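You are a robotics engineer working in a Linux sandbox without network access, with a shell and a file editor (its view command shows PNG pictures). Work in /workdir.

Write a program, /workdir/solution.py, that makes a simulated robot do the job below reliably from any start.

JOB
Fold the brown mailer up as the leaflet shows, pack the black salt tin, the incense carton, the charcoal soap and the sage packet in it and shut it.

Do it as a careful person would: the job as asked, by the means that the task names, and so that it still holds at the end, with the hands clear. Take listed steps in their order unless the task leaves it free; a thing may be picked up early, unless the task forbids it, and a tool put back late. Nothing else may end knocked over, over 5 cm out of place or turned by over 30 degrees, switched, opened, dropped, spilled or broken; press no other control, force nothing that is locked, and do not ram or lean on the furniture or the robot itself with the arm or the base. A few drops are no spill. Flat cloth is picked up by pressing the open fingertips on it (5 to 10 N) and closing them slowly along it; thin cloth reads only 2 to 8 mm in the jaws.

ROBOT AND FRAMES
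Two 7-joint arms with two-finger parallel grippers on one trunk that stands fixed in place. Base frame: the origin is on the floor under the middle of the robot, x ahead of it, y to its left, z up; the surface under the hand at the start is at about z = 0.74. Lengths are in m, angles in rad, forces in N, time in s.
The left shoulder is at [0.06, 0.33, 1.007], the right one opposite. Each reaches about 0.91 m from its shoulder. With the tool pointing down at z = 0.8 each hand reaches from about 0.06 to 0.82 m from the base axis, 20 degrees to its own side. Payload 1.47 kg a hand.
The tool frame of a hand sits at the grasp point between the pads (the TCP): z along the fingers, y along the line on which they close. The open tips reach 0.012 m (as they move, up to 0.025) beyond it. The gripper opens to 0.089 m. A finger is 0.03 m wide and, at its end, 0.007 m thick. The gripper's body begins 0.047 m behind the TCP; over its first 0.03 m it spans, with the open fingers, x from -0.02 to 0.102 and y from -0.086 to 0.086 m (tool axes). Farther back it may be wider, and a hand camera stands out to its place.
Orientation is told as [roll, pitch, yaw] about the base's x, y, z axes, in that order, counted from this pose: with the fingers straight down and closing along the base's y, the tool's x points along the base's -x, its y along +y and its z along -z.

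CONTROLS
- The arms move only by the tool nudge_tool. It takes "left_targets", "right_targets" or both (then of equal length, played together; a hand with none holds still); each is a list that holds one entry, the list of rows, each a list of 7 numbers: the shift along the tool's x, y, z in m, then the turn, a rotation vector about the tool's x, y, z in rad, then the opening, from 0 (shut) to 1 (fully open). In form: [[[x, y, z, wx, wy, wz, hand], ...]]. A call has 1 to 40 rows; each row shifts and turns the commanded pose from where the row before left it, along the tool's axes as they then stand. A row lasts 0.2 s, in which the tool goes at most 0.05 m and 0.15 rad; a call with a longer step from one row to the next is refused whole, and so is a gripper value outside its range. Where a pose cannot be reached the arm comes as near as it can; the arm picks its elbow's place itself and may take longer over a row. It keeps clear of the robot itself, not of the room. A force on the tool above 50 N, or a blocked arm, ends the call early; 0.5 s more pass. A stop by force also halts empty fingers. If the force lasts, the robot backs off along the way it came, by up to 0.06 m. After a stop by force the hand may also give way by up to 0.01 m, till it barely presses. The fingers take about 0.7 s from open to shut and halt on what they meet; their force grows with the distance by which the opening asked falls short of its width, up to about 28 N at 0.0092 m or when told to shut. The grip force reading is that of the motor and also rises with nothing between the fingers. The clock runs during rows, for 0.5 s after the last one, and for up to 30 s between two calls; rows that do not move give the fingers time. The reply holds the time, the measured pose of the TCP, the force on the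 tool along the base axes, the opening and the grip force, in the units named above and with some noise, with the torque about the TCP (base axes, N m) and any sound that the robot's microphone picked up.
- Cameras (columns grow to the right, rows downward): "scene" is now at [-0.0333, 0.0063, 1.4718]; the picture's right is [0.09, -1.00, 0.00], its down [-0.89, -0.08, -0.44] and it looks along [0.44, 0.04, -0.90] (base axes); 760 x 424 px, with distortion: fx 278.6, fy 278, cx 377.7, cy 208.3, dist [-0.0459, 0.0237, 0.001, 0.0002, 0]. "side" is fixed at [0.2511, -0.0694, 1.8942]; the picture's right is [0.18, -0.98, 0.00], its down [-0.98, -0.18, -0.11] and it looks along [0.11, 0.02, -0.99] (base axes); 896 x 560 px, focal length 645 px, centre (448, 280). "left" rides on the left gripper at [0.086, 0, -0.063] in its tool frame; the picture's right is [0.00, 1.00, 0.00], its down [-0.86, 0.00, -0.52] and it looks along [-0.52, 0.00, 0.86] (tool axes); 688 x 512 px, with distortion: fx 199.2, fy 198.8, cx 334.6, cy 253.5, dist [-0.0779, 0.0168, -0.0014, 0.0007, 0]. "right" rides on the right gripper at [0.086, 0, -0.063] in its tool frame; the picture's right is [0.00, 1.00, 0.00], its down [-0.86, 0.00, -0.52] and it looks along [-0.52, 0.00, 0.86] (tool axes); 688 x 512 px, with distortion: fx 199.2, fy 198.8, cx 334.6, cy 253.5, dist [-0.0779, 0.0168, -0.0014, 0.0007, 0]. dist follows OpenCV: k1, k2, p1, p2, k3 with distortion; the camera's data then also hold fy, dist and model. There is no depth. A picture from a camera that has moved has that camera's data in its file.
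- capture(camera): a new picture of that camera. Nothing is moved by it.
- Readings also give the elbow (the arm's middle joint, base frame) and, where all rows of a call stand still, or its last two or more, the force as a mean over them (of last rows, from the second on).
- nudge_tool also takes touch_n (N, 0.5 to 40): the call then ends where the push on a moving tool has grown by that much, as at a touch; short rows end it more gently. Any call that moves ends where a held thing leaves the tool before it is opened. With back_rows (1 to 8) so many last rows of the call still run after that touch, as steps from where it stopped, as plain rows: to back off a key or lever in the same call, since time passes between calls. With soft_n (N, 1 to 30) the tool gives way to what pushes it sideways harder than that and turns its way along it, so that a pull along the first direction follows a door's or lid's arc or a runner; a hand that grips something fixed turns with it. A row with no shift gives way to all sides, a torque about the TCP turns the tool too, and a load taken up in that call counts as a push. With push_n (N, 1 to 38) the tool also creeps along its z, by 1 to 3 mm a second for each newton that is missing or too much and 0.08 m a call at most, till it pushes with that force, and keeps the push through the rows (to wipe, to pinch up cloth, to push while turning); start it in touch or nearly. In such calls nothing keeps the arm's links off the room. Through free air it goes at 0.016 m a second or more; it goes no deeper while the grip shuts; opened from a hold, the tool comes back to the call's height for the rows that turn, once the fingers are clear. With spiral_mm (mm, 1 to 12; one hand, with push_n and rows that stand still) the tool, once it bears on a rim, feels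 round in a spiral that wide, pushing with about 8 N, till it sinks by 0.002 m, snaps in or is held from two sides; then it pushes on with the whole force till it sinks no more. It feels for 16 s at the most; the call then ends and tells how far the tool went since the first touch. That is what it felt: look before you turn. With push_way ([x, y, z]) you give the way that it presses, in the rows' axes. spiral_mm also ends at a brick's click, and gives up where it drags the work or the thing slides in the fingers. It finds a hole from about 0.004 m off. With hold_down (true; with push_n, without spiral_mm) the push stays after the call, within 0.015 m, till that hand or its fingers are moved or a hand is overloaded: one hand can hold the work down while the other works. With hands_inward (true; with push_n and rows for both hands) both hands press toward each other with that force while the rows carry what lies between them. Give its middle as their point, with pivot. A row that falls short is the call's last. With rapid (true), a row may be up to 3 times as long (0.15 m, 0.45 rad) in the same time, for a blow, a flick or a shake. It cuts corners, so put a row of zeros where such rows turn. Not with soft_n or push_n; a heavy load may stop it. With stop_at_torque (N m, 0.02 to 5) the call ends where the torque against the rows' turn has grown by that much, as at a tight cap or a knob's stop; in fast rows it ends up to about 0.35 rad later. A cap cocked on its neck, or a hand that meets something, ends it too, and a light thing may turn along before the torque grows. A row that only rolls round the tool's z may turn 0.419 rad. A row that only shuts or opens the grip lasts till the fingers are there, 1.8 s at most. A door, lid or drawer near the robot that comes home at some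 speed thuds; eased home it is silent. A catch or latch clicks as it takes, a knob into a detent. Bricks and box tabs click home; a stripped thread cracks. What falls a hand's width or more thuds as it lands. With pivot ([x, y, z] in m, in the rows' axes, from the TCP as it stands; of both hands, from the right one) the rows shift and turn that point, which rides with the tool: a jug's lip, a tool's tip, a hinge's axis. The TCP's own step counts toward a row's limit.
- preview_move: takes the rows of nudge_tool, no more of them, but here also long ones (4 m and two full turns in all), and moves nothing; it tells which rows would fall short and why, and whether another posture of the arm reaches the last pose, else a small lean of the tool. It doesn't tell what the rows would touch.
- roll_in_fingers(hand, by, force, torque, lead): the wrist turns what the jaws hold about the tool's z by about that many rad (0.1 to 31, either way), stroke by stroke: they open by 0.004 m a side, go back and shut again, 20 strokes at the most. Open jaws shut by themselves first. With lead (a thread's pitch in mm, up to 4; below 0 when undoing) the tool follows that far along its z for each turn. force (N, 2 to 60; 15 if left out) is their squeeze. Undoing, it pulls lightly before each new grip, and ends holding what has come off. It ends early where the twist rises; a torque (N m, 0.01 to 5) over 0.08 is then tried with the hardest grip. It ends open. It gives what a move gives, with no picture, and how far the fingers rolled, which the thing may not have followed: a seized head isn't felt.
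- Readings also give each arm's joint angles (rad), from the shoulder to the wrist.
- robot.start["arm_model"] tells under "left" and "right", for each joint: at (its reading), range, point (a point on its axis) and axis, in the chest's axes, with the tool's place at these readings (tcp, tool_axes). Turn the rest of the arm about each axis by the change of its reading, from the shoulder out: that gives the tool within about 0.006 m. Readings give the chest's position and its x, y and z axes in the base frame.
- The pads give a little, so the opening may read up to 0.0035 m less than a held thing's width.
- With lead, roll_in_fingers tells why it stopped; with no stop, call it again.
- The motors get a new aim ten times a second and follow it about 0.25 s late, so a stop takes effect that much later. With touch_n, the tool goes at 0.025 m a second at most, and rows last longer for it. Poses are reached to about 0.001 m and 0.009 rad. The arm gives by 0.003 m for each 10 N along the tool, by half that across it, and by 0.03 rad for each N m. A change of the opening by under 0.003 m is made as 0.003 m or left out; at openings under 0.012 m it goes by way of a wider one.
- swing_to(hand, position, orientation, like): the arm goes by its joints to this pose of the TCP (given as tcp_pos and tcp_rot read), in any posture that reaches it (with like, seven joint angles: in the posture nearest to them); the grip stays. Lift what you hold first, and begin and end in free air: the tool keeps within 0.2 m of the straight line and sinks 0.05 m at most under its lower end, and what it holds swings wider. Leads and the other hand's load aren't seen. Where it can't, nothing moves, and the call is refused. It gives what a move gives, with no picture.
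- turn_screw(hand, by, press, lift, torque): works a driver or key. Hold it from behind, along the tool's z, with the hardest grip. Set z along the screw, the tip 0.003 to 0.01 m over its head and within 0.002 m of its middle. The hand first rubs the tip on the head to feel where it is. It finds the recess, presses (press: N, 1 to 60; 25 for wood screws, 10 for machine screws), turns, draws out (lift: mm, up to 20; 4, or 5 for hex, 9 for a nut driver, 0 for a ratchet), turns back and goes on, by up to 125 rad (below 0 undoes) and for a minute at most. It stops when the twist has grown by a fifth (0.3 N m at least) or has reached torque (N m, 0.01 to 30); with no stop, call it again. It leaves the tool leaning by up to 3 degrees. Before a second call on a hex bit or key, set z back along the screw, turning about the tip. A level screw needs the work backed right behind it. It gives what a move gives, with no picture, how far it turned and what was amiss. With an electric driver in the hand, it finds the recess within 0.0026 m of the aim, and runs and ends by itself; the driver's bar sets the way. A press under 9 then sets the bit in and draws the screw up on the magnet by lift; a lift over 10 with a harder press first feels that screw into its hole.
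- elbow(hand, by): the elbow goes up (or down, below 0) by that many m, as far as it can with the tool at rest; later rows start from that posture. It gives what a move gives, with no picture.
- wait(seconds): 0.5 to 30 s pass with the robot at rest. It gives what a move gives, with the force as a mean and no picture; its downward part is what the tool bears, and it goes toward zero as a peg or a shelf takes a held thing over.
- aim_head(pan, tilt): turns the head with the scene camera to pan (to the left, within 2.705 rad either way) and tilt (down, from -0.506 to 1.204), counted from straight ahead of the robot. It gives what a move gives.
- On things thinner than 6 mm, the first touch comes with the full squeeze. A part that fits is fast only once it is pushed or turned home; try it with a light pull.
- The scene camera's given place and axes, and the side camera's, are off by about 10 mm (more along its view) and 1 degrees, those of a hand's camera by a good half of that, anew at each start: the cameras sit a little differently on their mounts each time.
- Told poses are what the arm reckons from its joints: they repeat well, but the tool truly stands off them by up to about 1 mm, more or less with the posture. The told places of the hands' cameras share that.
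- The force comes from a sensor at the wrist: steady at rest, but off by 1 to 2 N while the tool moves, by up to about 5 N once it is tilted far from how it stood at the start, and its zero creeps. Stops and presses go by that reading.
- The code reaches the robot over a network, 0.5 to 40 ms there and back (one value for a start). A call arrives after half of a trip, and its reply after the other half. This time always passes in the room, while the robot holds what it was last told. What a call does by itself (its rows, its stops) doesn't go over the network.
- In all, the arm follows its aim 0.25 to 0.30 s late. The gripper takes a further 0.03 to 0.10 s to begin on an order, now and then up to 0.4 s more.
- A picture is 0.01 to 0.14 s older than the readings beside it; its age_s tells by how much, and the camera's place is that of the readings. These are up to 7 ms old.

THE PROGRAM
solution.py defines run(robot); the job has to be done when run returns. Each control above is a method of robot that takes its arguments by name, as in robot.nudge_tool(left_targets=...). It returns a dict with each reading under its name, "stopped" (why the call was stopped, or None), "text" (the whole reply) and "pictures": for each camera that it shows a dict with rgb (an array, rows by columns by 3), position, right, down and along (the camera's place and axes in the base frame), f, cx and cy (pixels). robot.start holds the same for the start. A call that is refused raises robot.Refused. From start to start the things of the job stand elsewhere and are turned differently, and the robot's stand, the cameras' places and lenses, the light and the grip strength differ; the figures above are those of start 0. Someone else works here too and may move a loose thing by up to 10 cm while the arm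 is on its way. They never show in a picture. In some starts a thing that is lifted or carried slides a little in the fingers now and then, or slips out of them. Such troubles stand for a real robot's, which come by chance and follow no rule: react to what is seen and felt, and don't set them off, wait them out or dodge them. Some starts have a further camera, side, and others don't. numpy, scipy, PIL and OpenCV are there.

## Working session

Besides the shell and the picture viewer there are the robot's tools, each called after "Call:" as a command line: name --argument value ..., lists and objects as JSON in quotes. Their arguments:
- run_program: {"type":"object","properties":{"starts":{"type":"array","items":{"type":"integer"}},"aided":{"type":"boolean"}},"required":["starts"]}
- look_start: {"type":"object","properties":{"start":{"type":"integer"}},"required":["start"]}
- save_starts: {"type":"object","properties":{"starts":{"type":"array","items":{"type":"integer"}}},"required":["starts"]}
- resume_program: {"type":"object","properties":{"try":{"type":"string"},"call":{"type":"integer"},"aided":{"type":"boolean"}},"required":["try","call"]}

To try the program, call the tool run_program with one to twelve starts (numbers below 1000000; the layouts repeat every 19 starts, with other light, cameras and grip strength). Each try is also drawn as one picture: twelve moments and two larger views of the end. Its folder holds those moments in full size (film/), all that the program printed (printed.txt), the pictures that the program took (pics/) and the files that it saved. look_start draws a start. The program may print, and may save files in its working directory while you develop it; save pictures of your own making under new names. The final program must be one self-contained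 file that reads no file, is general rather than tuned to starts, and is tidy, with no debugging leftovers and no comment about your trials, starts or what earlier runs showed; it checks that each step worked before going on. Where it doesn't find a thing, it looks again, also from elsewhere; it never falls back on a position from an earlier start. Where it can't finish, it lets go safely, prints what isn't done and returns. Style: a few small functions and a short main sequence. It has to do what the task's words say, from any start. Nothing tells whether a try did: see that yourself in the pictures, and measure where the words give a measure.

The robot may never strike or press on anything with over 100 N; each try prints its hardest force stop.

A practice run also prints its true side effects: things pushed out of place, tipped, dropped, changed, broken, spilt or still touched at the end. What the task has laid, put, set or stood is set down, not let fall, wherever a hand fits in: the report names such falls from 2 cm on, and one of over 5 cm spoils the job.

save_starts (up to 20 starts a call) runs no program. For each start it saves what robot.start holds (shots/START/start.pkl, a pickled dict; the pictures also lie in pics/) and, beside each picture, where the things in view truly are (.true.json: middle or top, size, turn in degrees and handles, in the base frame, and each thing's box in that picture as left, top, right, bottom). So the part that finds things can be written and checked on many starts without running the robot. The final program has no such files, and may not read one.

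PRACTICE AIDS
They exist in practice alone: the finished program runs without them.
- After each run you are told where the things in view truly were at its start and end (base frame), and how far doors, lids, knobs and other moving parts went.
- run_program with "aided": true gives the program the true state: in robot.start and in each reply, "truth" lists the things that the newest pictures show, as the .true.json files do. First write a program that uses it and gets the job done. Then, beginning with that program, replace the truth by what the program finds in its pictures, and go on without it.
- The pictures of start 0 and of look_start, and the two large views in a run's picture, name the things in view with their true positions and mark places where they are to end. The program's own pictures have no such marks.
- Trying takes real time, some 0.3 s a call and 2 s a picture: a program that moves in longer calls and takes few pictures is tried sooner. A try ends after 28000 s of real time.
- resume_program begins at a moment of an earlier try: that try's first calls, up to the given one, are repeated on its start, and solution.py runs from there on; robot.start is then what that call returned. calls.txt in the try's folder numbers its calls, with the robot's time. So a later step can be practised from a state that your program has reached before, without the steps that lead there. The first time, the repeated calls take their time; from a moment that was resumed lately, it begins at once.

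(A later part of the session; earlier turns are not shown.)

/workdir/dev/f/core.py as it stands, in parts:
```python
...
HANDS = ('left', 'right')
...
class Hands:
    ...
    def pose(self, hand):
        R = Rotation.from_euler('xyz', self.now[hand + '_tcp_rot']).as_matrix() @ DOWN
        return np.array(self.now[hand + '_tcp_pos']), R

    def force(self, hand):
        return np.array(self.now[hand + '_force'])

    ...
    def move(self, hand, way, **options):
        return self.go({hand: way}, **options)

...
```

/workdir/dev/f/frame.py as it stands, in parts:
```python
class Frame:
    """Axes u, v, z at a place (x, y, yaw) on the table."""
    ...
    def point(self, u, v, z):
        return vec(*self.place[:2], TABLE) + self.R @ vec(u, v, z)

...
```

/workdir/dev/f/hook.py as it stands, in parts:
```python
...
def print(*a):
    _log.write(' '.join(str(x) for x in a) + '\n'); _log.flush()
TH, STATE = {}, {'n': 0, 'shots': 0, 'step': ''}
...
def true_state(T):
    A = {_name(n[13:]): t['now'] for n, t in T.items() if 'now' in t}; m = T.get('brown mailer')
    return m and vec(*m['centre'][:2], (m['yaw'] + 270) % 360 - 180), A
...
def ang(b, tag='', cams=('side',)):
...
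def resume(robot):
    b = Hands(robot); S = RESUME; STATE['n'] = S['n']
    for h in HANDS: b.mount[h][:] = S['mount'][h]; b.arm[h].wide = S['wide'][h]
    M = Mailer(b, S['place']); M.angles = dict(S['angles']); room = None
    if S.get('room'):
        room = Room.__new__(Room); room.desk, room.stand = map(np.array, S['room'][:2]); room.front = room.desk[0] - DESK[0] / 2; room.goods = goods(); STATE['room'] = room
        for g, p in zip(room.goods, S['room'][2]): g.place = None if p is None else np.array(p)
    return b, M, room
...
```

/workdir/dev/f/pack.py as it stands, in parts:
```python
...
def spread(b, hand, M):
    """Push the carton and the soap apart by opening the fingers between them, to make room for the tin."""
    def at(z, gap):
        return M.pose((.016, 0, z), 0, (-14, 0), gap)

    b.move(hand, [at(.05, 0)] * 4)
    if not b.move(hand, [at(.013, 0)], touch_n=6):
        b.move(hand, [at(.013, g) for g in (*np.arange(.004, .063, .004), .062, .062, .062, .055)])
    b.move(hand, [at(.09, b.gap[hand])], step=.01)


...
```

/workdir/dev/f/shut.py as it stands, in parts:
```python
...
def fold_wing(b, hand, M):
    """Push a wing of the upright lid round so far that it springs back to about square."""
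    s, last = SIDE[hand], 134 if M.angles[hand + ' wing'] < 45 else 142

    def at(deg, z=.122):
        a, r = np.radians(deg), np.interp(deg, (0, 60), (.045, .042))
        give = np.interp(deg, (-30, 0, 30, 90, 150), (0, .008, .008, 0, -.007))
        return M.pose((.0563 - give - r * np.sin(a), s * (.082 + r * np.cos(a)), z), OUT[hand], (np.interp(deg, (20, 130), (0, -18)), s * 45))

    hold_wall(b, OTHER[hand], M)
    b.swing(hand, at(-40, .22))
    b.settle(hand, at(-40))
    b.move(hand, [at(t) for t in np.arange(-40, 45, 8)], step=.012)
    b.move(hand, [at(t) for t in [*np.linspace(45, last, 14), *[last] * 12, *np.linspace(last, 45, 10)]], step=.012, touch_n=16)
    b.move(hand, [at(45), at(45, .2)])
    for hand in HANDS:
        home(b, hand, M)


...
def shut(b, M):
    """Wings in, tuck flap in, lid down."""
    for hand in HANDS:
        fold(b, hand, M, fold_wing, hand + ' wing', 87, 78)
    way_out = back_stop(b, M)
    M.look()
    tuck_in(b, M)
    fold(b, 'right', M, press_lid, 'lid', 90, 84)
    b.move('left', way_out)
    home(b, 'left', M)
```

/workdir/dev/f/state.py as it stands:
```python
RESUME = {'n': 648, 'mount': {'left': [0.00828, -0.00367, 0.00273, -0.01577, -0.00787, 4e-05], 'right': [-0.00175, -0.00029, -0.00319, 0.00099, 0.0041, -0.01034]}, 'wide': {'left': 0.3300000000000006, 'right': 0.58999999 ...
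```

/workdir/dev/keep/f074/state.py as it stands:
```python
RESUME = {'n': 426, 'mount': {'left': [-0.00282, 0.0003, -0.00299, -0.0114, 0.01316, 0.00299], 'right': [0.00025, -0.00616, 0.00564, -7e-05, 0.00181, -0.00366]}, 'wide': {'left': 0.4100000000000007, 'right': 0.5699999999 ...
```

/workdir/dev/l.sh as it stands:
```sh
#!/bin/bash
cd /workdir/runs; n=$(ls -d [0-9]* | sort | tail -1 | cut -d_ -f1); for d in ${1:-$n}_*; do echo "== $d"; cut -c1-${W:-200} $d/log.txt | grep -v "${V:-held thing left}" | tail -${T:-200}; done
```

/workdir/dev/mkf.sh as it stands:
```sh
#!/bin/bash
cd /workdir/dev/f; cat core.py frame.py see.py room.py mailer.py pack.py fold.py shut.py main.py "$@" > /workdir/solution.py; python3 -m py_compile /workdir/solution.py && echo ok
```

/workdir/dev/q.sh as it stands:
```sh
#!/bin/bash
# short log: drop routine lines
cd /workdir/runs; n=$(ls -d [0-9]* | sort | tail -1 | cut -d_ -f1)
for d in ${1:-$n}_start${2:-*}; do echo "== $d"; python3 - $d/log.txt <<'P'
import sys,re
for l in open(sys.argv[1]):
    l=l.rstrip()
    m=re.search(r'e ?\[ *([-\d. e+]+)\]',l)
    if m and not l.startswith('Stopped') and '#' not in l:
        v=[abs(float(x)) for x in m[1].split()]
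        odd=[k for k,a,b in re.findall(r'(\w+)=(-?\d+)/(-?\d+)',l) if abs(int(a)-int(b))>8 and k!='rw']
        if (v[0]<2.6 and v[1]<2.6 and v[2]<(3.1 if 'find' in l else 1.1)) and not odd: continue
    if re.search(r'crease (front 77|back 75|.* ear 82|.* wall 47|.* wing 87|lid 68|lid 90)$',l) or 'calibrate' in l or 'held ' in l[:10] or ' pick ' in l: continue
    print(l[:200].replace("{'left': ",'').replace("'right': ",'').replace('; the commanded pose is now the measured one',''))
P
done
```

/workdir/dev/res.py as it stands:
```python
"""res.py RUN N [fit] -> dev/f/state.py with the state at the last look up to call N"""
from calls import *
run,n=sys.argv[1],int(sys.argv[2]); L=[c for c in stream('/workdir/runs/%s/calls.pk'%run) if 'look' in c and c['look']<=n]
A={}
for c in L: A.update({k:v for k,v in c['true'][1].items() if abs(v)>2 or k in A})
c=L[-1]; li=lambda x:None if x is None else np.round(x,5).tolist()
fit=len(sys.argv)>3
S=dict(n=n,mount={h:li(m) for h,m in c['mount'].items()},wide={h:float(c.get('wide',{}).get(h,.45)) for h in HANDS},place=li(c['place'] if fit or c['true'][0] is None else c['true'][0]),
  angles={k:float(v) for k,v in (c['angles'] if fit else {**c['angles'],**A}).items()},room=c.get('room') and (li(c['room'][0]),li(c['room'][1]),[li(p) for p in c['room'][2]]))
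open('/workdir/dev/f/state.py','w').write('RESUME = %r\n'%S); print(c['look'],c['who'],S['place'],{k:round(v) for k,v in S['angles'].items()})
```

```bash
cd /workdir; sed -i 's/np.arange(.004, .063, .004), .062, .062, .062, .055)/np.arange(.004, .059, .003), .058, .058, .058, .052)/' dev/f/pack.py; sed -i "s/134 if M.angles\[hand + ' wing'\] < 45 else 142/138 if M.angles[hand + ' wing'] < 45 else 142/; s/hand + ' wing', 87, 78/hand + ' wing', 89, 78/" dev/f/shut.py; sed -i 's/wing 87/wing 89/' dev/q.sh; dev/py dev/res.py 078_start4 578 fit; cat > dev/f/e.py <<'E'
def run(robot):
    b, M, room = resume(robot)
    shut(b, M); ang(b, 'end', ('right', 'left', 'side'))
E
dev/mkf.sh hook.py state.py e.py
```

```text
569 pack/put_in [0.39262, 0.03511, 0.09119] {'front': 90, 'back': 89, 'tuck': 9, 'lid': 0, 'left back ear': 90, 'left front ear': 90, 'right back ear': 90, 'right front ear': 90, 'left wall': 90, 'left rim': 90, 'left lining': 90, 'right wall': 90, 'right rim': 90, 'right lining': 90}
ok
```

Call:
resume_program --try "078_start4" --call 578 --aided true

```text
start 4: the program crashed; ended at 1162 s after 105 calls; force stops 0; side effects: none; picture: runs/081_start4/film.png
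truly, at the start (base frame, m): brown mailer middle [0.477, -0.071, 0.741], turned -116.0 degrees; black salt tin middle [0.622, 0.19, 0.749], turned 125.0 degrees; brown mailer inside top [0.481, -0.073, 0.743], turned -116.0 degrees; incense carton middle [0.492, 0.218, 0.749], turned -90.0 degrees; charcoal soap middle [0.399, -0.412, 0.749], turned 147.0 degrees; sage packet middle [0.535, -0.429, 0.749], turned 103.0 degrees; brown mailer left front ear middle [0.451, 0.071, 0.741], turned to -0.0 degrees (shut 90.0, open 0.0); brown mailer left outer wall middle [0.533, 0.041, 0.741], turned to -0.0 degrees (shut 90.0, open 0.0); brown mailer left wall top middle [0.548, 0.072, 0.741], turned to 0.0 degrees (shut 90.0, open 0.0); brown mailer left inner wall middle [0.564, 0.103, 0.741], turned to 0.0 degrees (shut 90.0, open 0.0); brown mailer front wall middle [0.399, -0.032, 0.741], turned to 0.0 degrees (shut 90.0, open 0.0); brown mailer left back ear middle [0.606, -0.006, 0.741], turned to 0.0 degrees (shut 90.0, open 0.0); brown mailer right inner wall middle [0.391, -0.245, 0.741], turned to 0.0 degrees (shut 90.0, open 0.0); brown mailer right wall top middle [0.407, -0.214, 0.741], turned to 0.0 degrees (shut 90.0, open 0.0); brown mailer back wall middle [0.557, -0.11, 0.741], turned to -0.0 degrees (shut 90.0, open 0.0); brown mailer right outer wall middle [0.422, -0.183, 0.741], turned to -0.0 degrees (shut 90.0, open 0.0)
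truly, at the end (base frame, m): brown mailer middle [0.387, 0.033, 0.741], turned -90.0 degrees; black salt tin middle [0.402, 0.034, 0.753], turned 83.0 degrees; brown mailer inside top [0.391, 0.033, 0.743], turned -90.0 degrees; incense carton middle [0.404, 0.097, 0.752], turned 179.0 degrees; charcoal soap middle [0.407, -0.031, 0.752], turned -178.0 degrees; sage packet middle [0.356, 0.032, 0.752], turned 91.0 degrees; brown mailer back wall middle [0.444, 0.033, 0.773], turned to 90.3 degrees (shut 90.0, open 0.0); brown mailer lid middle [0.39, 0.033, 0.816], turned to 77.7 degrees (shut 90.0, open 0.0); brown mailer left back ear middle [0.418, 0.123, 0.772], turned to 89.5 degrees (shut 90.0, open 0.0); brown mailer left lid wing middle [0.384, 0.115, 0.793], turned to 88.7 degrees (shut 90.0, open 0.0); brown mailer right back ear middle [0.419, -0.057, 0.772], turned to 89.5 degrees (shut 90.0, open 0.0); brown mailer left inner wall middle [0.387, 0.119, 0.773], turned to 86.0 degrees (shut 90.0, open 0.0); brown mailer left wall top middle [0.387, 0.123, 0.804], turned to 93.4 degrees (shut 90.0, open 0.0); brown mailer left outer wall middle [0.387, 0.127, 0.773], turned to 89.6 degrees (shut 90.0, open 0.0); brown mailer right lid wing middle [0.385, -0.05, 0.793], turned to 88.7 degrees (shut 90.0, open 0.0); brown mailer right inner wall middle [0.388, -0.053, 0.773], turned to 85.2 degrees (shut 90.0, open 0.0)
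truly, parts that move: brown mailer left front ear turns from 90 (shut) to 0 (open) degrees: -0 at the start, -8.7 to 129.1 on the way, 89.5 at the end; brown mailer left outer wall turns from 90 (shut) to 0 (open) degrees: -0 at the start, -0 to 91.1 on the way, 89.6 at the end; brown mailer left wall top turns from 90 (shut) to 0 (open) degrees: 0 at the start, -0.2 to 98.6 on the way, 93.4 at the end; brown mailer left inner wall turns from 90 (shut) to 0 (open) degrees: 0 at the start, 0 to 104.1 on the way, 86 at the end; brown mailer front wall turns from 90 (shut) to 0 (open) degrees: 0 at the start, 0 to 139.1 on the way, 89.3 at the end; brown mailer left back ear turns from 90 (shut) to 0 (open) degrees: 0 at the start, -1.2 to 136.3 on the way, 89.5 at the end; brown mailer right inner wall turns from 90 (shut) to 0 (open) degrees: 0 at the start, 0 to 109.9 on the way, 85.2 at the end; brown mailer right wall top turns from 90 (shut) to 0 (open) degrees: 0 at the start, -0.3 to 99.6 on the way, 94.1 at the end
Traceback (most recent call last):
  File "solution.py", line 1424, in run
    shut(b, M); ang(b, 'end', ('right', 'left', 'side'))
    ~~~~^^^^^^
  File "solution.py", line 1260, in shut
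    fold(b, 'right', M, press_lid, 'lid', 90, 84)
    ~~~~^^^^^^^^^^^^^^^^^^^^^^^^^^^^^^^^^^^^^^^^^
  File "solution.py", line 1136, in fold
    raise Stuck(f'the "{name}" crease does not stay folded')
<run_path>.Stuck: the "lid" crease does not stay folded
```

```bash
cd /workdir; W=200 dev/l.sh; dev/py dev/calls.py 081_start4 645 700 r | grep "lead_lid\|press_lid" | cut -c1-150
```

```text
== 081_start4
589 shut/fold_wing/hold_wall e[ 0.4 -0.7 -0.2] back=89/89 front=90/90 rbe=90/90 rfe=90/90 rl=86/90 rr=94/90 rw=90/90 tuck=10/9
604 shut e[-0.5  0.8  0.3] lfe=90/90 ll=88/90 lr=91/90 lw=90/90 lg=86/89
604 crease left wing 89
615 shut/fold_wing/hold_wall e[ 0.4  1.1 -0.1] lbe=90/90 lr=94/90
633 shut e[ 0.3  0.4 -0.4] rg=87/89
633 crease right wing 89
641 shut e[-1.   0.8 -0.2] 
653 shut/tuck_in e[ 0.6 -0.1  0.3] lid=62/68 tuck=105/100
653 crease lid 68
661 shut e[-0.6  0.6  0.9] lg=89/89 lid=78/90
661 crease lid 78
661 crease lid 78
663 shut e[-0.8  0.6  0.7] 
671 shut e[-0.8  0.5  1. ] 
671 crease lid 78
671 crease lid 78
673 shut e[-0.9  0.4  0.8] 
681 shut e[-0.9  0.4  1.1] 
681 crease lid 78
681 crease lid 78
683 shut e[-0.9  0.3  0.9] 
648 lead_lid nu |r tip[-86.    1.5  68. ] g30 F[-1.5 -0.3  0.8]
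649 lead_lid nu |r tip[-59.    1.5  85. ] g30 F[-2.1  1.   0.3]
650 lead_lid nu |r tip[-63.1   1.7  63.7] g30 F[-1.4 -0.4  0.9]
651 lead_lid nu |r tip[-74.5   1.8  64.9] g30 F[ 0.3 -0.1 -0.8]
654 press_lid nu |r tip[-29.7   0.7 139.8] g30 F[ 0.4  0.5 -0.3]
655 press_lid nu |r tip[-34.2   0.4  88.5] g30 F[ 0.5 -0.2  1.7]
656 press_lid wa |r tip[-34.2   0.5  88.6] g30 F[ 1.4 -0.5  0.7]
664 press_lid nu |r tip[-31.1   0.4 140.2] g30 F[ 0.4  0.2 -0.5]
665 press_lid nu |r tip[-36.9   0.8  88.6] g22 F[ 0.1 -0.1  1.7]
666 press_lid wa |r tip[-36.9  -0.1  88.6] g30 F[0.8 1.2 1.4]
674 press_lid nu |r tip[-30.5   0.8 139.9] g30 F[ 0.4  0.  -0.6]
675 press_lid nu |r tip[-35.3   0.6  88.5] g30 F[ 0.4 -0.9  2. ]
676 press_lid wa |r tip[-35.4   0.7  88.6] g30 F[ 1.3 -0.6  1.3]
```

```bash
cd /workdir; dev/py dev/res.py 078_start4 525 fit; cat > dev/f/e.py <<'E'
def where(b, M, tag):
    STATE['fresh'] = {}
    for c in ('right', 'left', 'side'): b.robot.capture(camera=c if c in b.robot.start['pictures'] or c in HANDS else 'scene')
    p = true_state(TH)[0]; F = Frame(p)
    print(STATE['n'], tag, 'o%.1f' % (b.now['right_opening'] * 1e3), b.force('right'), [np.round((np.array(t['centre']) - F.point(0, 0, 0)) @ F.R * 1e3, 1) for n, t in STATE['fresh'].items() if n in ('incense carton', 'charcoal soap')])
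def run(robot):
    b, M, room = resume(robot); hand = 'right'
    def at(z, gap): return M.pose((.016, 0, z), 0, (-14, 0), gap)
    b.move(hand, [at(.05, 0)] * 4)
    b.move(hand, [at(.013, 0)], touch_n=6); where(b, M, 'down')
    for G in ((.004, .008, .012, .016, .02, .024), (.028, .032, .036), (.04, .044, .048), (.052,), (.056,), (.059,), (.062,), (.055,)):
        b.move(hand, [at(.013, g) for g in G + G[-1:] * 2]); where(b, M, G[-1])
    b.move(hand, [at(.09, b.gap[hand])], step=.01); where(b, M, 'up')
E
dev/mkf.sh hook.py state.py e.py
```

```text
519 pack/put_in [0.392, 0.03468, -0.03612] {'front': 90, 'back': 89, 'tuck': 9, 'lid': 0, 'left back ear': 90, 'left front ear': 90, 'right back ear': 90, 'right front ear': 90, 'left wall': 90, 'left rim': 90, 'left lining': 90, 'right wall': 90, 'right rim': 90, 'right lining': 90}
ok
```

Call:
resume_program --try "078_start4" --call 525 --aided true

```text
start 4: the program ran to its end; ended at 881 s after 41 calls; force stops 0; side effects: none; picture: runs/082_start4/film.png
truly, at the start (base frame, m): brown mailer middle [0.477, -0.071, 0.741], turned -116.0 degrees; black salt tin middle [0.622, 0.19, 0.749], turned 125.0 degrees; brown mailer inside top [0.481, -0.073, 0.743], turned -116.0 degrees; incense carton middle [0.492, 0.218, 0.749], turned -90.0 degrees; charcoal soap middle [0.399, -0.412, 0.749], turned 147.0 degrees; sage packet middle [0.535, -0.429, 0.749], turned 103.0 degrees; brown mailer left front ear middle [0.451, 0.071, 0.741], turned to -0.0 degrees (shut 90.0, open 0.0); brown mailer left outer wall middle [0.533, 0.041, 0.741], turned to -0.0 degrees (shut 90.0, open 0.0); brown mailer left wall top middle [0.548, 0.072, 0.741], turned to 0.0 degrees (shut 90.0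, open 0.0); brown mailer left inner wall middle [0.564, 0.103, 0.741], turned to 0.0 degrees (shut 90.0, open 0.0); brown mailer front wall middle [0.399, -0.032, 0.741], turned to 0.0 degrees (shut 90.0, open 0.0); brown mailer left back ear middle [0.606, -0.006, 0.741], turned to 0.0 degrees (shut 90.0, open 0.0); brown mailer right inner wall middle [0.391, -0.245, 0.741], turned to 0.0 degrees (shut 90.0, open 0.0); brown mailer right wall top middle [0.407, -0.214, 0.741], turned to 0.0 degrees (shut 90.0, open 0.0); brown mailer back wall middle [0.557, -0.11, 0.741], turned to -0.0 degrees (shut 90.0, open 0.0); brown mailer right outer wall middle [0.422, -0.183, 0.741], turned to -0.0 degrees (shut 90.0, open 0.0)
truly, at the end (base frame, m): brown mailer middle [0.392, 0.035, 0.741], turned -90.0 degrees; black salt tin middle [0.69, 0.241, 0.75], turned 130.0 degrees; brown mailer inside top [0.396, 0.035, 0.743], turned -90.0 degrees; incense carton middle [0.41, 0.091, 0.752], turned 178.0 degrees; charcoal soap middle [0.415, -0.024, 0.752], turned -179.0 degrees; sage packet middle [0.535, -0.429, 0.749], turned 103.0 degrees; brown mailer lid middle [0.448, 0.035, 0.859], turned to 1.8 degrees (shut 90.0, open 0.0); brown mailer back wall middle [0.449, 0.035, 0.773], turned to 89.4 degrees (shut 90.0, open 0.0); brown mailer tuck flap middle [0.442, 0.035, 0.942], turned to 9.5 degrees (shut 90.0, open 0.0); brown mailer right wall top middle [0.392, -0.055, 0.804], turned to 91.1 degrees (shut 90.0, open 0.0); brown mailer front wall middle [0.336, 0.035, 0.773], turned to 89.8 degrees (shut 90.0, open 0.0); brown mailer left wall top middle [0.392, 0.126, 0.804], turned to 91.4 degrees (shut 90.0, open 0.0); brown mailer right lid wing middle [0.449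, -0.07, 0.86], turned to -0.9 degrees (shut 90.0, open 0.0); brown mailer right inner wall middle [0.392, -0.051, 0.773], turned to 88.2 degrees (shut 90.0, open 0.0); brown mailer left lid wing middle [0.448, 0.141, 0.86], turned to -1.3 degrees (shut 90.0, open 0.0); brown mailer left inner wall middle [0.392, 0.122, 0.773], turned to 87.9 degrees (shut 90.0, open 0.0)
truly, parts that move: brown mailer left front ear turns from 90 (shut) to 0 (open) degrees: -0 at the start, -8.7 to 129.1 on the way, 89.5 at the end; brown mailer left outer wall turns from 90 (shut) to 0 (open) degrees: -0 at the start, -0 to 91.1 on the way, 89.6 at the end; brown mailer left wall top turns from 90 (shut) to 0 (open) degrees: 0 at the start, -0.2 to 98.6 on the way, 91.4 at the end; brown mailer left inner wall turns from 90 (shut) to 0 (open) degrees: 0 at the start, 0 to 104.1 on the way, 87.9 at the end; brown mailer front wall turns from 90 (shut) to 0 (open) degrees: 0 at the start, 0 to 139.1 on the way, 89.8 at the end; brown mailer left back ear turns from 90 (shut) to 0 (open) degrees: 0 at the start, -1.2 to 136.3 on the way, 89.5 at the end; brown mailer right inner wall turns from 90 (shut) to 0 (open) degrees: 0 at the start, 0 to 109.9 on the way, 88.2 at the end; brown mailer right wall top turns from 90 (shut) to 0 (open) degrees: 0 at the start, -0.3 to 99.6 on the way, 91.1 at the end
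```

```bash
cd /workdir; W=200 dev/l.sh
```

```text
== 082_start4
530 down o0.0 [ 0.5 -0.9  0.1] [array([15., 32., 12.]), array([ 18., -31.,  12.])]
534 0.024 o23.5 [-2.  -1.6  7.4] [array([16., 37., 12.]), array([ 20., -42.,  12.])]
538 0.036 o36.5 [ 0.  -0.2  2.9] [array([17., 43., 12.]), array([ 21., -46.,  12.])]
542 0.048 o48.3 [-0.6 -0.7  4.2] [array([17., 49., 12.]), array([ 22., -52.,  12.])]
546 0.052 o52.4 [-1.2  0.4  3.1] [array([18., 52., 12.]), array([ 22., -54.,  12.])]
550 0.056 o56.4 [-1.2  0.2  3.1] [array([18., 54., 12.]), array([ 22., -56.,  12.])]
554 0.059 o59.7 [ 0.1 -0.3  2.7] [array([18., 55., 12.]), array([ 22., -58.,  12.])]
558 0.062 o62.9 [-1.6 -1.4  4.2] [array([18., 56., 12.]), array([ 23., -60.,  12.])]
562 0.055 o55.1 [-1.8 -2.3  5.6] [array([18., 56., 12.]), array([ 23., -58.,  15.])]
566 up o54.8 [ 0.  -0.5 -0.6] [array([18., 56., 12.]), array([ 23., -59.,  12.])]
```

```bash
cd /workdir; wc -l dev/f/*.py; cat dev/mkf.sh; cat dev/f/core.py dev/f/frame.py
```

```text
    1 dev/f/cheat.py
  222 dev/f/core.py
   13 dev/f/e.py
  230 dev/f/fold.py
   43 dev/f/frame.py
  117 dev/f/hook.py
  113 dev/f/mailer.py
   41 dev/f/main.py
  174 dev/f/pack.py
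  137 dev/f/room.py
  242 dev/f/see.py
  101 dev/f/shut.py
    1 dev/f/state.py
 1435 total
#!/bin/bash
cd /workdir/dev/f; cat core.py frame.py see.py room.py mailer.py pack.py fold.py shut.py main.py "$@" > /workdir/solution.py; python3 -m py_compile /workdir/solution.py && echo ok
import re
from contextlib import suppress
from functools import cached_property, partial
from itertools import permutations

import cv2
import numpy as np
from scipy.optimize import least_squares
from scipy.spatial import cKDTree
from scipy.spatial.transform import Rotation

HANDS = ('left', 'right')
SIDE = {'left': 1, 'right': -1}
OTHER = {'left': 'right', 'right': 'left'}
OUT = {'left': -90, 'right': 90}    # yaw at which a hand's camera is on its outer side
DOWN = np.diag([-1., 1., -1.])      # tool axes with the fingers straight down
FULL = 0.0888                       # widest opening


class Stuck(Exception):
    """A step did not work."""


def vec(*v):
    return np.array(v, float)


def rot(axis, deg):
    return Rotation.from_euler(axis, deg, degrees=True).as_matrix()


def rotvec(R):
    return Rotation.from_matrix(R).as_rotvec()


def turned(v):
    return Rotation.from_rotvec(v).as_matrix()


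def reach(gap):
    """How far the fingertips stand beyond the TCP at this opening."""
    return np.sqrt(.055 ** 2 - (gap / 2 - .0089) ** 2) - .0299


class Arm:
    """Kinematics of one arm, from the robot's own model."""

    def __init__(self, model, chest):
        self.at, self.range = np.array(model['at']), np.array(model['range'])
        self.points = np.array(model['point']) + chest
        self.axes = np.array(model['axis']) / np.linalg.norm(model['axis'], axis=1)[:, None]
        self.tcp = np.array(model['tcp']) + chest
        self.R = Rotation.from_matrix(np.array(model['tool_axes']).T).as_matrix()
        self.out = vec(0, np.sign(self.points[0][1]), 0)
        self.wide = .33     # how far out to its side the elbow may go

    def forward(self, q):
        R, t, points, axes = np.eye(3), np.zeros(3), [], []
        for point, axis, Q in zip(self.points, self.axes, turned(self.axes * (q - self.at)[:, None])):
            points.append(R @ point + t)
            axes.append(R @ axis)
            t, R = t + R @ (point - Q @ point), R @ Q
        p, points, axes = R @ self.tcp + t, np.array(points), np.array(axes)
        return p, R @ self.R, np.vstack([np.cross(axes, p - points).T, axes.T]), points

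    def bearing(self, point):
        return np.arctan2(point[1] - self.points[0][1], point[0] - self.points[0][0])

    def swept(self, start, end):
        """By how many degrees the hand turns if it goes from one spot to another with its wrist still."""
        return np.degrees(self.bearing(end) - self.bearing(start))

    def elbow(self, q):
        return self.forward(q)[3][3] @ self.out

    def follow(self, q, p, R, wide=np.inf, upright=False):
        """The joint angles next to q for a pose, with the elbow upright or at most so far out; and the error left."""
        for _ in range(60):
            a, B, J, points = self.forward(q)
            over = max(0, points[3] @ self.out - wide)
            err = np.r_[p - a, .3 * rotvec(R @ B.T), -q[2] if upright else -over]
            if np.abs(err).max() < 1e-4:
                break
            elbow = np.eye(7)[2] if upright else np.cross(J[3:].T, points[3] - points) @ self.out * (np.arange(7) < 3) * (over > 0)
            J = np.vstack([J[:3], .3 * J[3:], elbow])
            step = J.T @ np.linalg.solve(J @ J.T + 2e-4 * np.eye(7), err)
            q = q + step * min(1, .4 / np.abs(step).max())
        return q, np.abs(err).max()

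    def chain(self, q, poses, wide=np.inf):
        for p, R, _ in poses:
            q = self.follow(q, p, R, wide)[0]
            yield q

    def solve(self, p, R):
        """Joint angles for a pose, with the elbow up and not too far out; and how badly they do."""
        q = vec(self.bearing(p - R[:, 2] * .2) * self.axes[0][2], 0, 0, 2.2, 0, 1, 0)
        q[6] = rotvec(self.forward(q)[1].T @ R)[2] * np.sign(self.axes[6] @ self.R[:, 2])
        q, error = self.follow(self.follow(q, p, R, upright=True)[0], p, R, self.wide)
        q[[4, 6]] = (q[[4, 6]] + np.pi) % (2 * np.pi) - np.pi
        margin = np.minimum(q - self.range[:, 0], self.range[:, 1] - q)
        return q, error + .1 * np.maximum(0, .2 - margin).sum()


class Hands:
    """Both hands, moved by absolute poses (position, axes, opening) in the base frame."""

    def __init__(self, robot):
        self.robot, self.now = robot, robot.start
        chest = np.array(robot.start['chest position'])
        self.arm = {h: Arm(robot.start['arm_model'][h], chest) for h in HANDS}
        self.aim = {h: self.pose(h) for h in HANDS}
        self.gap = {h: self.now[h + '_opening'] for h in HANDS}
        self.mount = {h: np.zeros(6) for h in HANDS}
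        self.clicks, self.carrying = 0, None

    def view(self, hand):
        return View(self.robot.capture(camera=hand)['pictures'][hand], self.mount[hand])

    def pose(self, hand):
        R = Rotation.from_euler('xyz', self.now[hand + '_tcp_rot']).as_matrix() @ DOWN
        return np.array(self.now[hand + '_tcp_pos']), R

    def force(self, hand):
        return np.array(self.now[hand + '_force'])

    def holds(self, hand):
        return self.now[hand + '_gripper_force'] > 1.5 and self.now[hand + '_opening'] > self.gap[hand] + .0005

    def steps(self, ways, step, turn):
        """Cut the hands' ways into steps short enough for a row, keeping the hands in time with each other."""
        last = [(*self.aim[h], self.gap[h]) for h in ways]
        for poses in zip(*ways.values()):
            legs = [(p, R, gap, q - p, rotvec(R.T @ Q), g - gap) for (p, R, gap), (q, Q, g) in zip(last, poses)]
            n = int(np.ceil(max(max(np.linalg.norm(leg[3]) / step, np.linalg.norm(leg[4]) / turn, .5) for leg in legs) - 1e-6))
            for t in np.arange(1, n + 1) / n:
                yield [(p + shift * t, R @ turned(spin * t), gap + wider * t) for p, R, gap, shift, spin, wider in legs]
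            last = poses

    def note(self, reply, hands):
        """Take in the reply to a move; True if the jaws only lost touch with something that they did not carry."""
        self.now, stop = reply, reply['stopped'] or ''
        self.clicks += str(reply.get('heard')).count('click')
        if stop:
            self.aim.update({h: self.pose(h) for h in hands})
        if 'limit' in stop or 'blocked' in stop:
            raise Stuck(f'an arm met something ({stop})')
        return 'held thing' in stop and not self.carrying

    def go(self, ways, step=.04, turn=.13, **options):
        """Lead one or both hands through lists of poses; True if the move was stopped early."""
        steps = list(self.steps(ways, step, turn))
        while steps:
            rows = {h: [] for h in ways}
            for poses in steps[:40]:
                for hand, (q, Q, gap) in zip(ways, poses):
                    p, R = self.aim[hand]
                    rows[hand].append(np.r_[R.T @ (q - p), rotvec(R.T @ Q), np.clip(gap / FULL, 0, 1)].tolist())
                    self.aim[hand], self.gap[hand] = (q, Q), gap
            if self.note(self.robot.nudge_tool(**{h + '_targets': [rows[h]] for h in ways}, **options), ways):
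                row = re.search(r'in row (\d+)', self.now['text'])
                rest = steps[int(row[1]) - 1 if row else 0:] or steps[-1:]
                return self.go(dict(zip(ways, zip(*rest))), step, turn, **options)
            if 'push_n' in options:
                self.aim.update({h: self.pose(h) for h in ways})
            if self.now['stopped']:
                return True
            steps = steps[40:]
        return False

    def move(self, hand, way, **options):
        return self.go({hand: way}, **options)

    def here(self, hand, shift=(0, 0, 0), gap=None):
        p, R = self.aim[hand]
        return p + shift, R, self.gap[hand] if gap is None else gap

    def travel(self, hand, way, **options):
        """A move through free air; by short swings where rows would let the elbow stray toward the wall."""
        arm, poses = self.arm[hand], [step[0] for step in self.steps({hand: way}, .04, .13)]
        joints = np.array(self.now[hand + '_joint angles'])
        wide = max(arm.wide, arm.elbow(joints) - .012)
        if max(map(arm.elbow, arm.chain(joints, poses))) > wide + .015:
            for pose, like in zip(poses, arm.chain(joints, poses, wide)):
                self.swing(hand, (*pose[:2], self.gap[hand]), like)
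            way = way[-1:]
        return self.move(hand, way, **options)

    def swing(self, hand, pose, like=None):
        """Go by the joints to a pose in free air, in the elbow-up posture unless another is given; then set the grip."""
        p, R = self.aim[hand] = pose[:2]
        like = self.arm[hand].solve(p, R)[0] if like is None else like
        if self.note(self.robot.swing_to(hand=hand, position=p.tolist(), like=like.tolist(),
                                         orientation=Rotation.from_matrix(R @ DOWN).as_euler('xyz').tolist()), [hand]):
            self.swing(hand, pose, like)
        elif abs(pose[2] - self.gap[hand]) > .003:
            self.move(hand, [pose])

    def touch(self, hand, shift, force=3, step=.04):
        return self.move(hand, [self.here(hand, shift)], touch_n=force, step=step)

    def settle(self, hand, pose):
        """Go to a pose in free air and take up any difference between the robot's aim and ours."""
        self.move(hand, [pose])
        self.aim[hand] = self.pose(hand)
        self.move(hand, [pose])

    def rise(self, hand, to):
        """Straight up till the TCP is at this height."""
        for _ in range(3):
            lack = to - self.pose(hand)[0][2]
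            if lack > .005:
                self.travel(hand, [self.here(hand, (0, 0, lack))])
                self.aim[hand] = self.pose(hand)

    def hold_down(self, hand, force=20):
        """Press on what lies just under the fingertips, without pushing it aside, and keep pressing."""
        self.touch(hand, (0, 0, -.03))
        down = dict(push_way=(self.aim[hand][1].T @ vec(0, 0, -1)).tolist(), hold_down=True)
        for share in (.5, 1, 1):
            ease = self.force(hand) * vec(1, 1, 0) * (2 if share == 1 and self.force(hand)[2] < .7 * force else 1) * .0005
            self.move(hand, [self.here(hand, ease)] * 5, push_n=force * share, **down)


class Frame:
    """Axes u, v, z at a place (x, y, yaw) on the table."""

    def __init__(self, place):
        self.place = np.array(place, float)

    @property
    def R(self):
        return rot('z', self.place[2])

    def point(self, u, v, z):
        return vec(*self.place[:2], TABLE) + self.R @ vec(u, v, z)

    def spot(self, at):
        return vec(*self.point(*at, 0)[:2], self.place[2])

    def pose(self, at, yaw=0, lean=(0, 0), gap=0., finger=0):
        """The pose that puts a fingertip (-1, 1, or 0 for between them) at a point; the wrist leans toward u, v."""
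        R = self.R @ turned(np.radians([-lean[1], lean[0], 0])) @ rot('z', yaw) @ DOWN
        return self.point(*at) - R @ vec(0, finger * gap / 2, reach(gap)), R, gap

    def tip(self, pose, gap, finger=0):
        return self.R.T @ (pose[0] + pose[1] @ vec(0, finger * gap / 2, reach(gap)) - self.point(0, 0, 0))


class Crease:
    """A level crease of the mailer, worked by the outer finger of a hand that closes across it."""

    def __init__(self, frame, at, out, yaw):
        self.frame, self.at, self.out, self.yaw = frame, vec(*at), vec(*out), yaw
        self.finger = np.sign(rot('z', yaw)[:2, 1] @ self.out)

    def place(self, d, z, lean=3, gap=FULL):
        return self.frame.pose((*(self.at + self.out * d), z), self.yaw, self.out * lean, gap, self.finger)

    def arc(self, r, deg, lean=3, gap=FULL, z=0.):
        return self.place(r * np.cos(np.radians(deg)), z + r * np.sin(np.radians(deg)), lean, gap)

    def tip(self, pose, gap=FULL):
        p = self.frame.tip(pose, gap, self.finger)
        return (p[:2] - self.at) @ self.out, p[2]
```

```bash
cd /workdir; cat dev/f/pack.py dev/f/main.py
```

```text
GRIP = .011         # height of the fingertips over the foot of a thing that they hold
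CARRY = .043        # and over the table while they carry it


class Slipped(Exception):
    """The thing has left the fingers."""


def grip_pose(good, place, z, gap):
    return Frame(place).pose((-good.ahead, 0, z), 0, (good.lean, 0), gap)


def cramped(M, room, points):
    """By how much these points of a hand come too near the walls, the leaflet or the mailer's upright parts."""
    mailer = edges(M.place, M.angles)[0]
    near = cKDTree(mailer * (mailer[:, 2:] > TABLE + .01)).query(points)[0].min()
    return max(0, .025 - room.free(points).min()) + max(0, .03 - near)


def best_grip(b, M, room, good, hand, spots=()):
    """The thing's place with the yaw at which the hand is freest, there and at any further spots."""
    others = [placed(along(g.outline, .01)[0], g.place) for g in room.goods if g is not good and g.place is not None] or [(0, 0)]

    def fault(yaw):
        total = .005 * abs((SIDE[hand] * yaw + 140) % 360 - 180) / 180
        for spot in (good.place, *spots):
            p, R, gap = grip_pose(good, (*spot[:2], yaw + b.arm[hand].swept(good.place, spot)), GRIP, min(good.width + .03, FULL))
            tips = p + vec(*[(x, y, .02) for x in (-.015, 0, .015) for y in (-gap / 2 - .006, gap / 2 + .006)]) @ R.T
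            total += cramped(M, room, np.vstack([tips, p + BODY @ R.T])) + max(0, .015 - apart(tips, np.vstack(others)).min())
            total += b.arm[hand].solve(p, R)[1]
        return total

    return vec(*good.place[:2], min(good.place[2] + np.arange(0, 360, 20 if good.round else 180), key=fault))


def hover(b, M, room, good, hand, spots):
    """Bring the open hand right over a thing, wherever it lies now; returns the place of the grip."""
    for _ in range(6):
        place = best_grip(b, M, room, good, hand, spots)
        b.rise(hand, TABLE + .21)
        b.swing(hand, grip_pose(good, place, .2, FULL))
        views = [b.view(hand)]
        b.move(hand, [grip_pose(good, place, .09, FULL)], touch_n=10)
        good.place = room.find(good, [b.view(hand)], place) or room.find(good, views, place) or room.seek(good, survey(b, .05))
        turn = 0 if good.round else (good.place[2] - place[2] + 90) % 180 - 90
        if np.hypot(*np.subtract(good.place, place)[:2]) < .015 and abs(turn) < 12:
            return vec(*good.place[:2], place[2] + turn)
    raise Stuck(f'the {good.name} is out of reach')


def pick(b, M, room, good, hand, spots=()):
    """Grip a thing gently; returns the place of the grip."""
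    wide = min(good.width + .03, FULL)
    for _ in range(5):
        place = hover(b, M, room, good, hand, spots)
        b.move(hand, [grip_pose(good, place, .04, wide)])
        if b.move(hand, [grip_pose(good, place, GRIP, wide)], touch_n=6):
            continue
        b.move(hand, [b.here(hand, gap=good.width + .004)])
        for squeeze in (.003, .006):
            b.move(hand, [b.here(hand, gap=good.width - squeeze)] * 6)
            if b.now[hand + '_gripper_force'] > (12 if good.round else 3):
                break
        if b.holds(hand) and abs(b.now[hand + '_opening'] - good.width) < .005:
            b.carrying = hand
            return place
        b.move(hand, [b.here(hand, gap=wide)] * 3)
    raise Stuck(f'the {good.name} could not be picked up')


def carry(b, good, hand, way, **options):
    """Move with a thing in the fingers, and keep track of where it is."""
    (b.move if options else b.travel)(hand, way, **{'step': .02, **options})
    p, R = b.pose(hand)
    good.place = (*(p - R[:, 0] * good.ahead)[:2], np.degrees(np.arctan2(-R[0, 1], R[1, 1])))
    if not b.holds(hand):
        b.carrying = None
        raise Slipped


def set_down(b, good, hand, place, floor=0.):
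    """Lower a held thing till it stands, let go and rise; False if it is caught too high up to be let go."""
    carry(b, good, hand, [grip_pose(good, place, floor + CARRY, b.gap[hand])], touch_n=8)
    carry(b, good, hand, [grip_pose(good, place, floor + GRIP - .001, b.gap[hand])], step=.002, touch_n=4)
    if Frame(place).tip(b.pose(hand), good.width)[2] > floor + GRIP + HIGH + .004:
        return False
    b.carrying = None
    b.move(hand, [b.here(hand, gap=good.width + .005)] * 4)
    b.move(hand, [grip_pose(good, place, z, good.width + .005) for z in (.035, .09)], step=.01)
    return True


def park(b, M, room, good, busy):
    """Put a thing that lies in the way aside."""
    hand, spot = parking(room, good, busy)
    place = pick(b, M, room, good, hand, [spot])
    spot = (*spot, place[2] + b.arm[hand].swept(place, spot))
    with suppress(Slipped):
        carry(b, good, hand, [grip_pose(good, p, CARRY, b.gap[hand]) for p in (place, spot)])
        if not set_down(b, good, hand, spot):
            raise Stuck(f'the {good.name} could not be put aside')
        return
    hover(b, M, room, good, hand, ())


def bring(b, M, room, good, hand, place):
    """Carry a thing low over the table and round the lid to the side of the box, turn it square and lift it over the wall."""
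    s, gap = SIDE[hand], b.gap[hand]
    gate = M.pose((-.025, s * .255, CARRY + .005), s * 30, (good.lean, 0), gap)
    first, last = grip_pose(good, place, CARRY, gap), vec(*M.spot((-.025, s * .255))[:2])

    def route(via):
        return [first] + [grip_pose(good, (*p[:2], place[2] + b.arm[hand].swept(place, p)), CARRY, gap) for p in (via, last)]

    def fault(via):
        body = np.vstack([p + BODY @ R.T for (p, R, _), in b.steps({hand: route(via)}, .02, .13)])
        return cramped(M, room, body) + .02 * apart([place[:2], last], [via]).sum()

    carry(b, good, hand, route(min([last] + [M.spot((u, s * v)) for u in (.03, .07, .12, .2) for v in (.26, .29, .32)], key=fault)))
    b.swing(hand, gate)
    carry(b, good, hand, [b.here(hand)])
    carry(b, good, hand, [M.pose((-.03, s * .16, .09), s * 15, (good.lean, 0), gap), M.pose((-.025, s * .08, .09), 0, (good.lean, 0), gap),
                          grip_pose(good, M.spot(good.spot), .09, gap)])


def put_in(b, M, good, hand):
    """From over the box, set a thing down on its spot."""
    for _ in range(3):
        M.look()
        carry(b, good, hand, [grip_pose(good, M.spot(good.spot), .09, b.gap[hand])])
        if set_down(b, good, hand, M.spot(good.spot), BOARD):
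            return
        carry(b, good, hand, [b.here(hand, (0, 0, .04))])
    raise Stuck(f'the {good.name} does not go into the box')


def spread(b, hand, M):
    """Push the carton and the soap apart by opening the fingers between them, to make room for the tin."""
    def at(z, gap):
        return M.pose((.016, 0, z), 0, (-14, 0), gap)

    b.move(hand, [at(.05, 0)] * 4)
    if not b.move(hand, [at(.013, 0)], touch_n=6):
        b.move(hand, [at(.013, g) for g in (*np.arange(.004, .059, .003), .058, .058, .058, .052)])
    b.move(hand, [at(.09, b.gap[hand])], step=.01)


def fell_inside(b, M, room, good, hand):
    """After a slip: whether the thing has come down in the box."""
    b.rise(hand, TABLE + .16)
    seen = room.find(good, M.look(), good.place, .1)
    return M.covers(seen) if seen else M.covers(good.place, .02)


def pack(b, M, room, good):
    """Put a thing on its spot in the box."""
    for _ in range(5):
        hand = 'left' if good.place[1] > M.place[1] else 'right'
        place, inside = pick(b, M, room, good, hand), True
        try:
            bring(b, M, room, good, hand, place)
            put_in(b, M, good, hand)
            if 'soap' in good.name:
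                spread(b, hand, M)
            b.move(hand, [b.here(hand, M.R @ vec(-.025, 0, .025))])
        except Slipped:
            inside = fell_inside(b, M, room, good, hand)
        home(b, hand, M, SIDE[hand] * 40)
        if inside:
            good.place = None
            return
    raise Stuck(f'the {good.name} could not be packed')


def get_ready(b):
    """Find the mailer, the room round it and the things; slide the mailer to where it can be folded."""
    views = survey(b)
    M = Mailer(b, calibrate(b, views))
    room = Room(views, M.place)
    for hand in HANDS:
        b.arm[hand].wide = DESK[1] / 2 + SIDE[hand] * room.desk[1] - .155
    for good in room.goods:
        good.place = room.find(good, views) or room.seek(good, survey(b, .05))
    first, later = work_places(room)
    make_room(b, M, room, first, later)
    M.place = calibrate(b, survey(b))
    return M, room, later


def let_go(b, hand):
    """Set down what the hand carries, open it a little and lift it clear."""
    if b.carrying == hand:
        b.touch(hand, (0, 0, -.1), 4)
        b.carrying = None
    b.move(hand, [b.here(hand, gap=min(FULL, b.now[hand + '_opening'] + .008))] * 3)
    b.touch(hand, (0, 0, .1), 10)


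def run(robot):
    b, left_to_do = Hands(robot), ['fold the mailer', *(f'pack the {good.name}' for good in goods()), 'shut the mailer']
    try:
        M, room, place = get_ready(b)
        fold_up(b, M, place)
        left_to_do.pop(0)
        for good in room.goods:
            pack(b, M, room, good)
            left_to_do.pop(0)
        shut(b, M)
    except (Stuck, robot.Refused) as why:
        for hand in HANDS:
            with suppress(Stuck, robot.Refused):
                let_go(b, hand)
        print(f'Stopped: {why}. Not done: {", ".join(left_to_do)}.')
```

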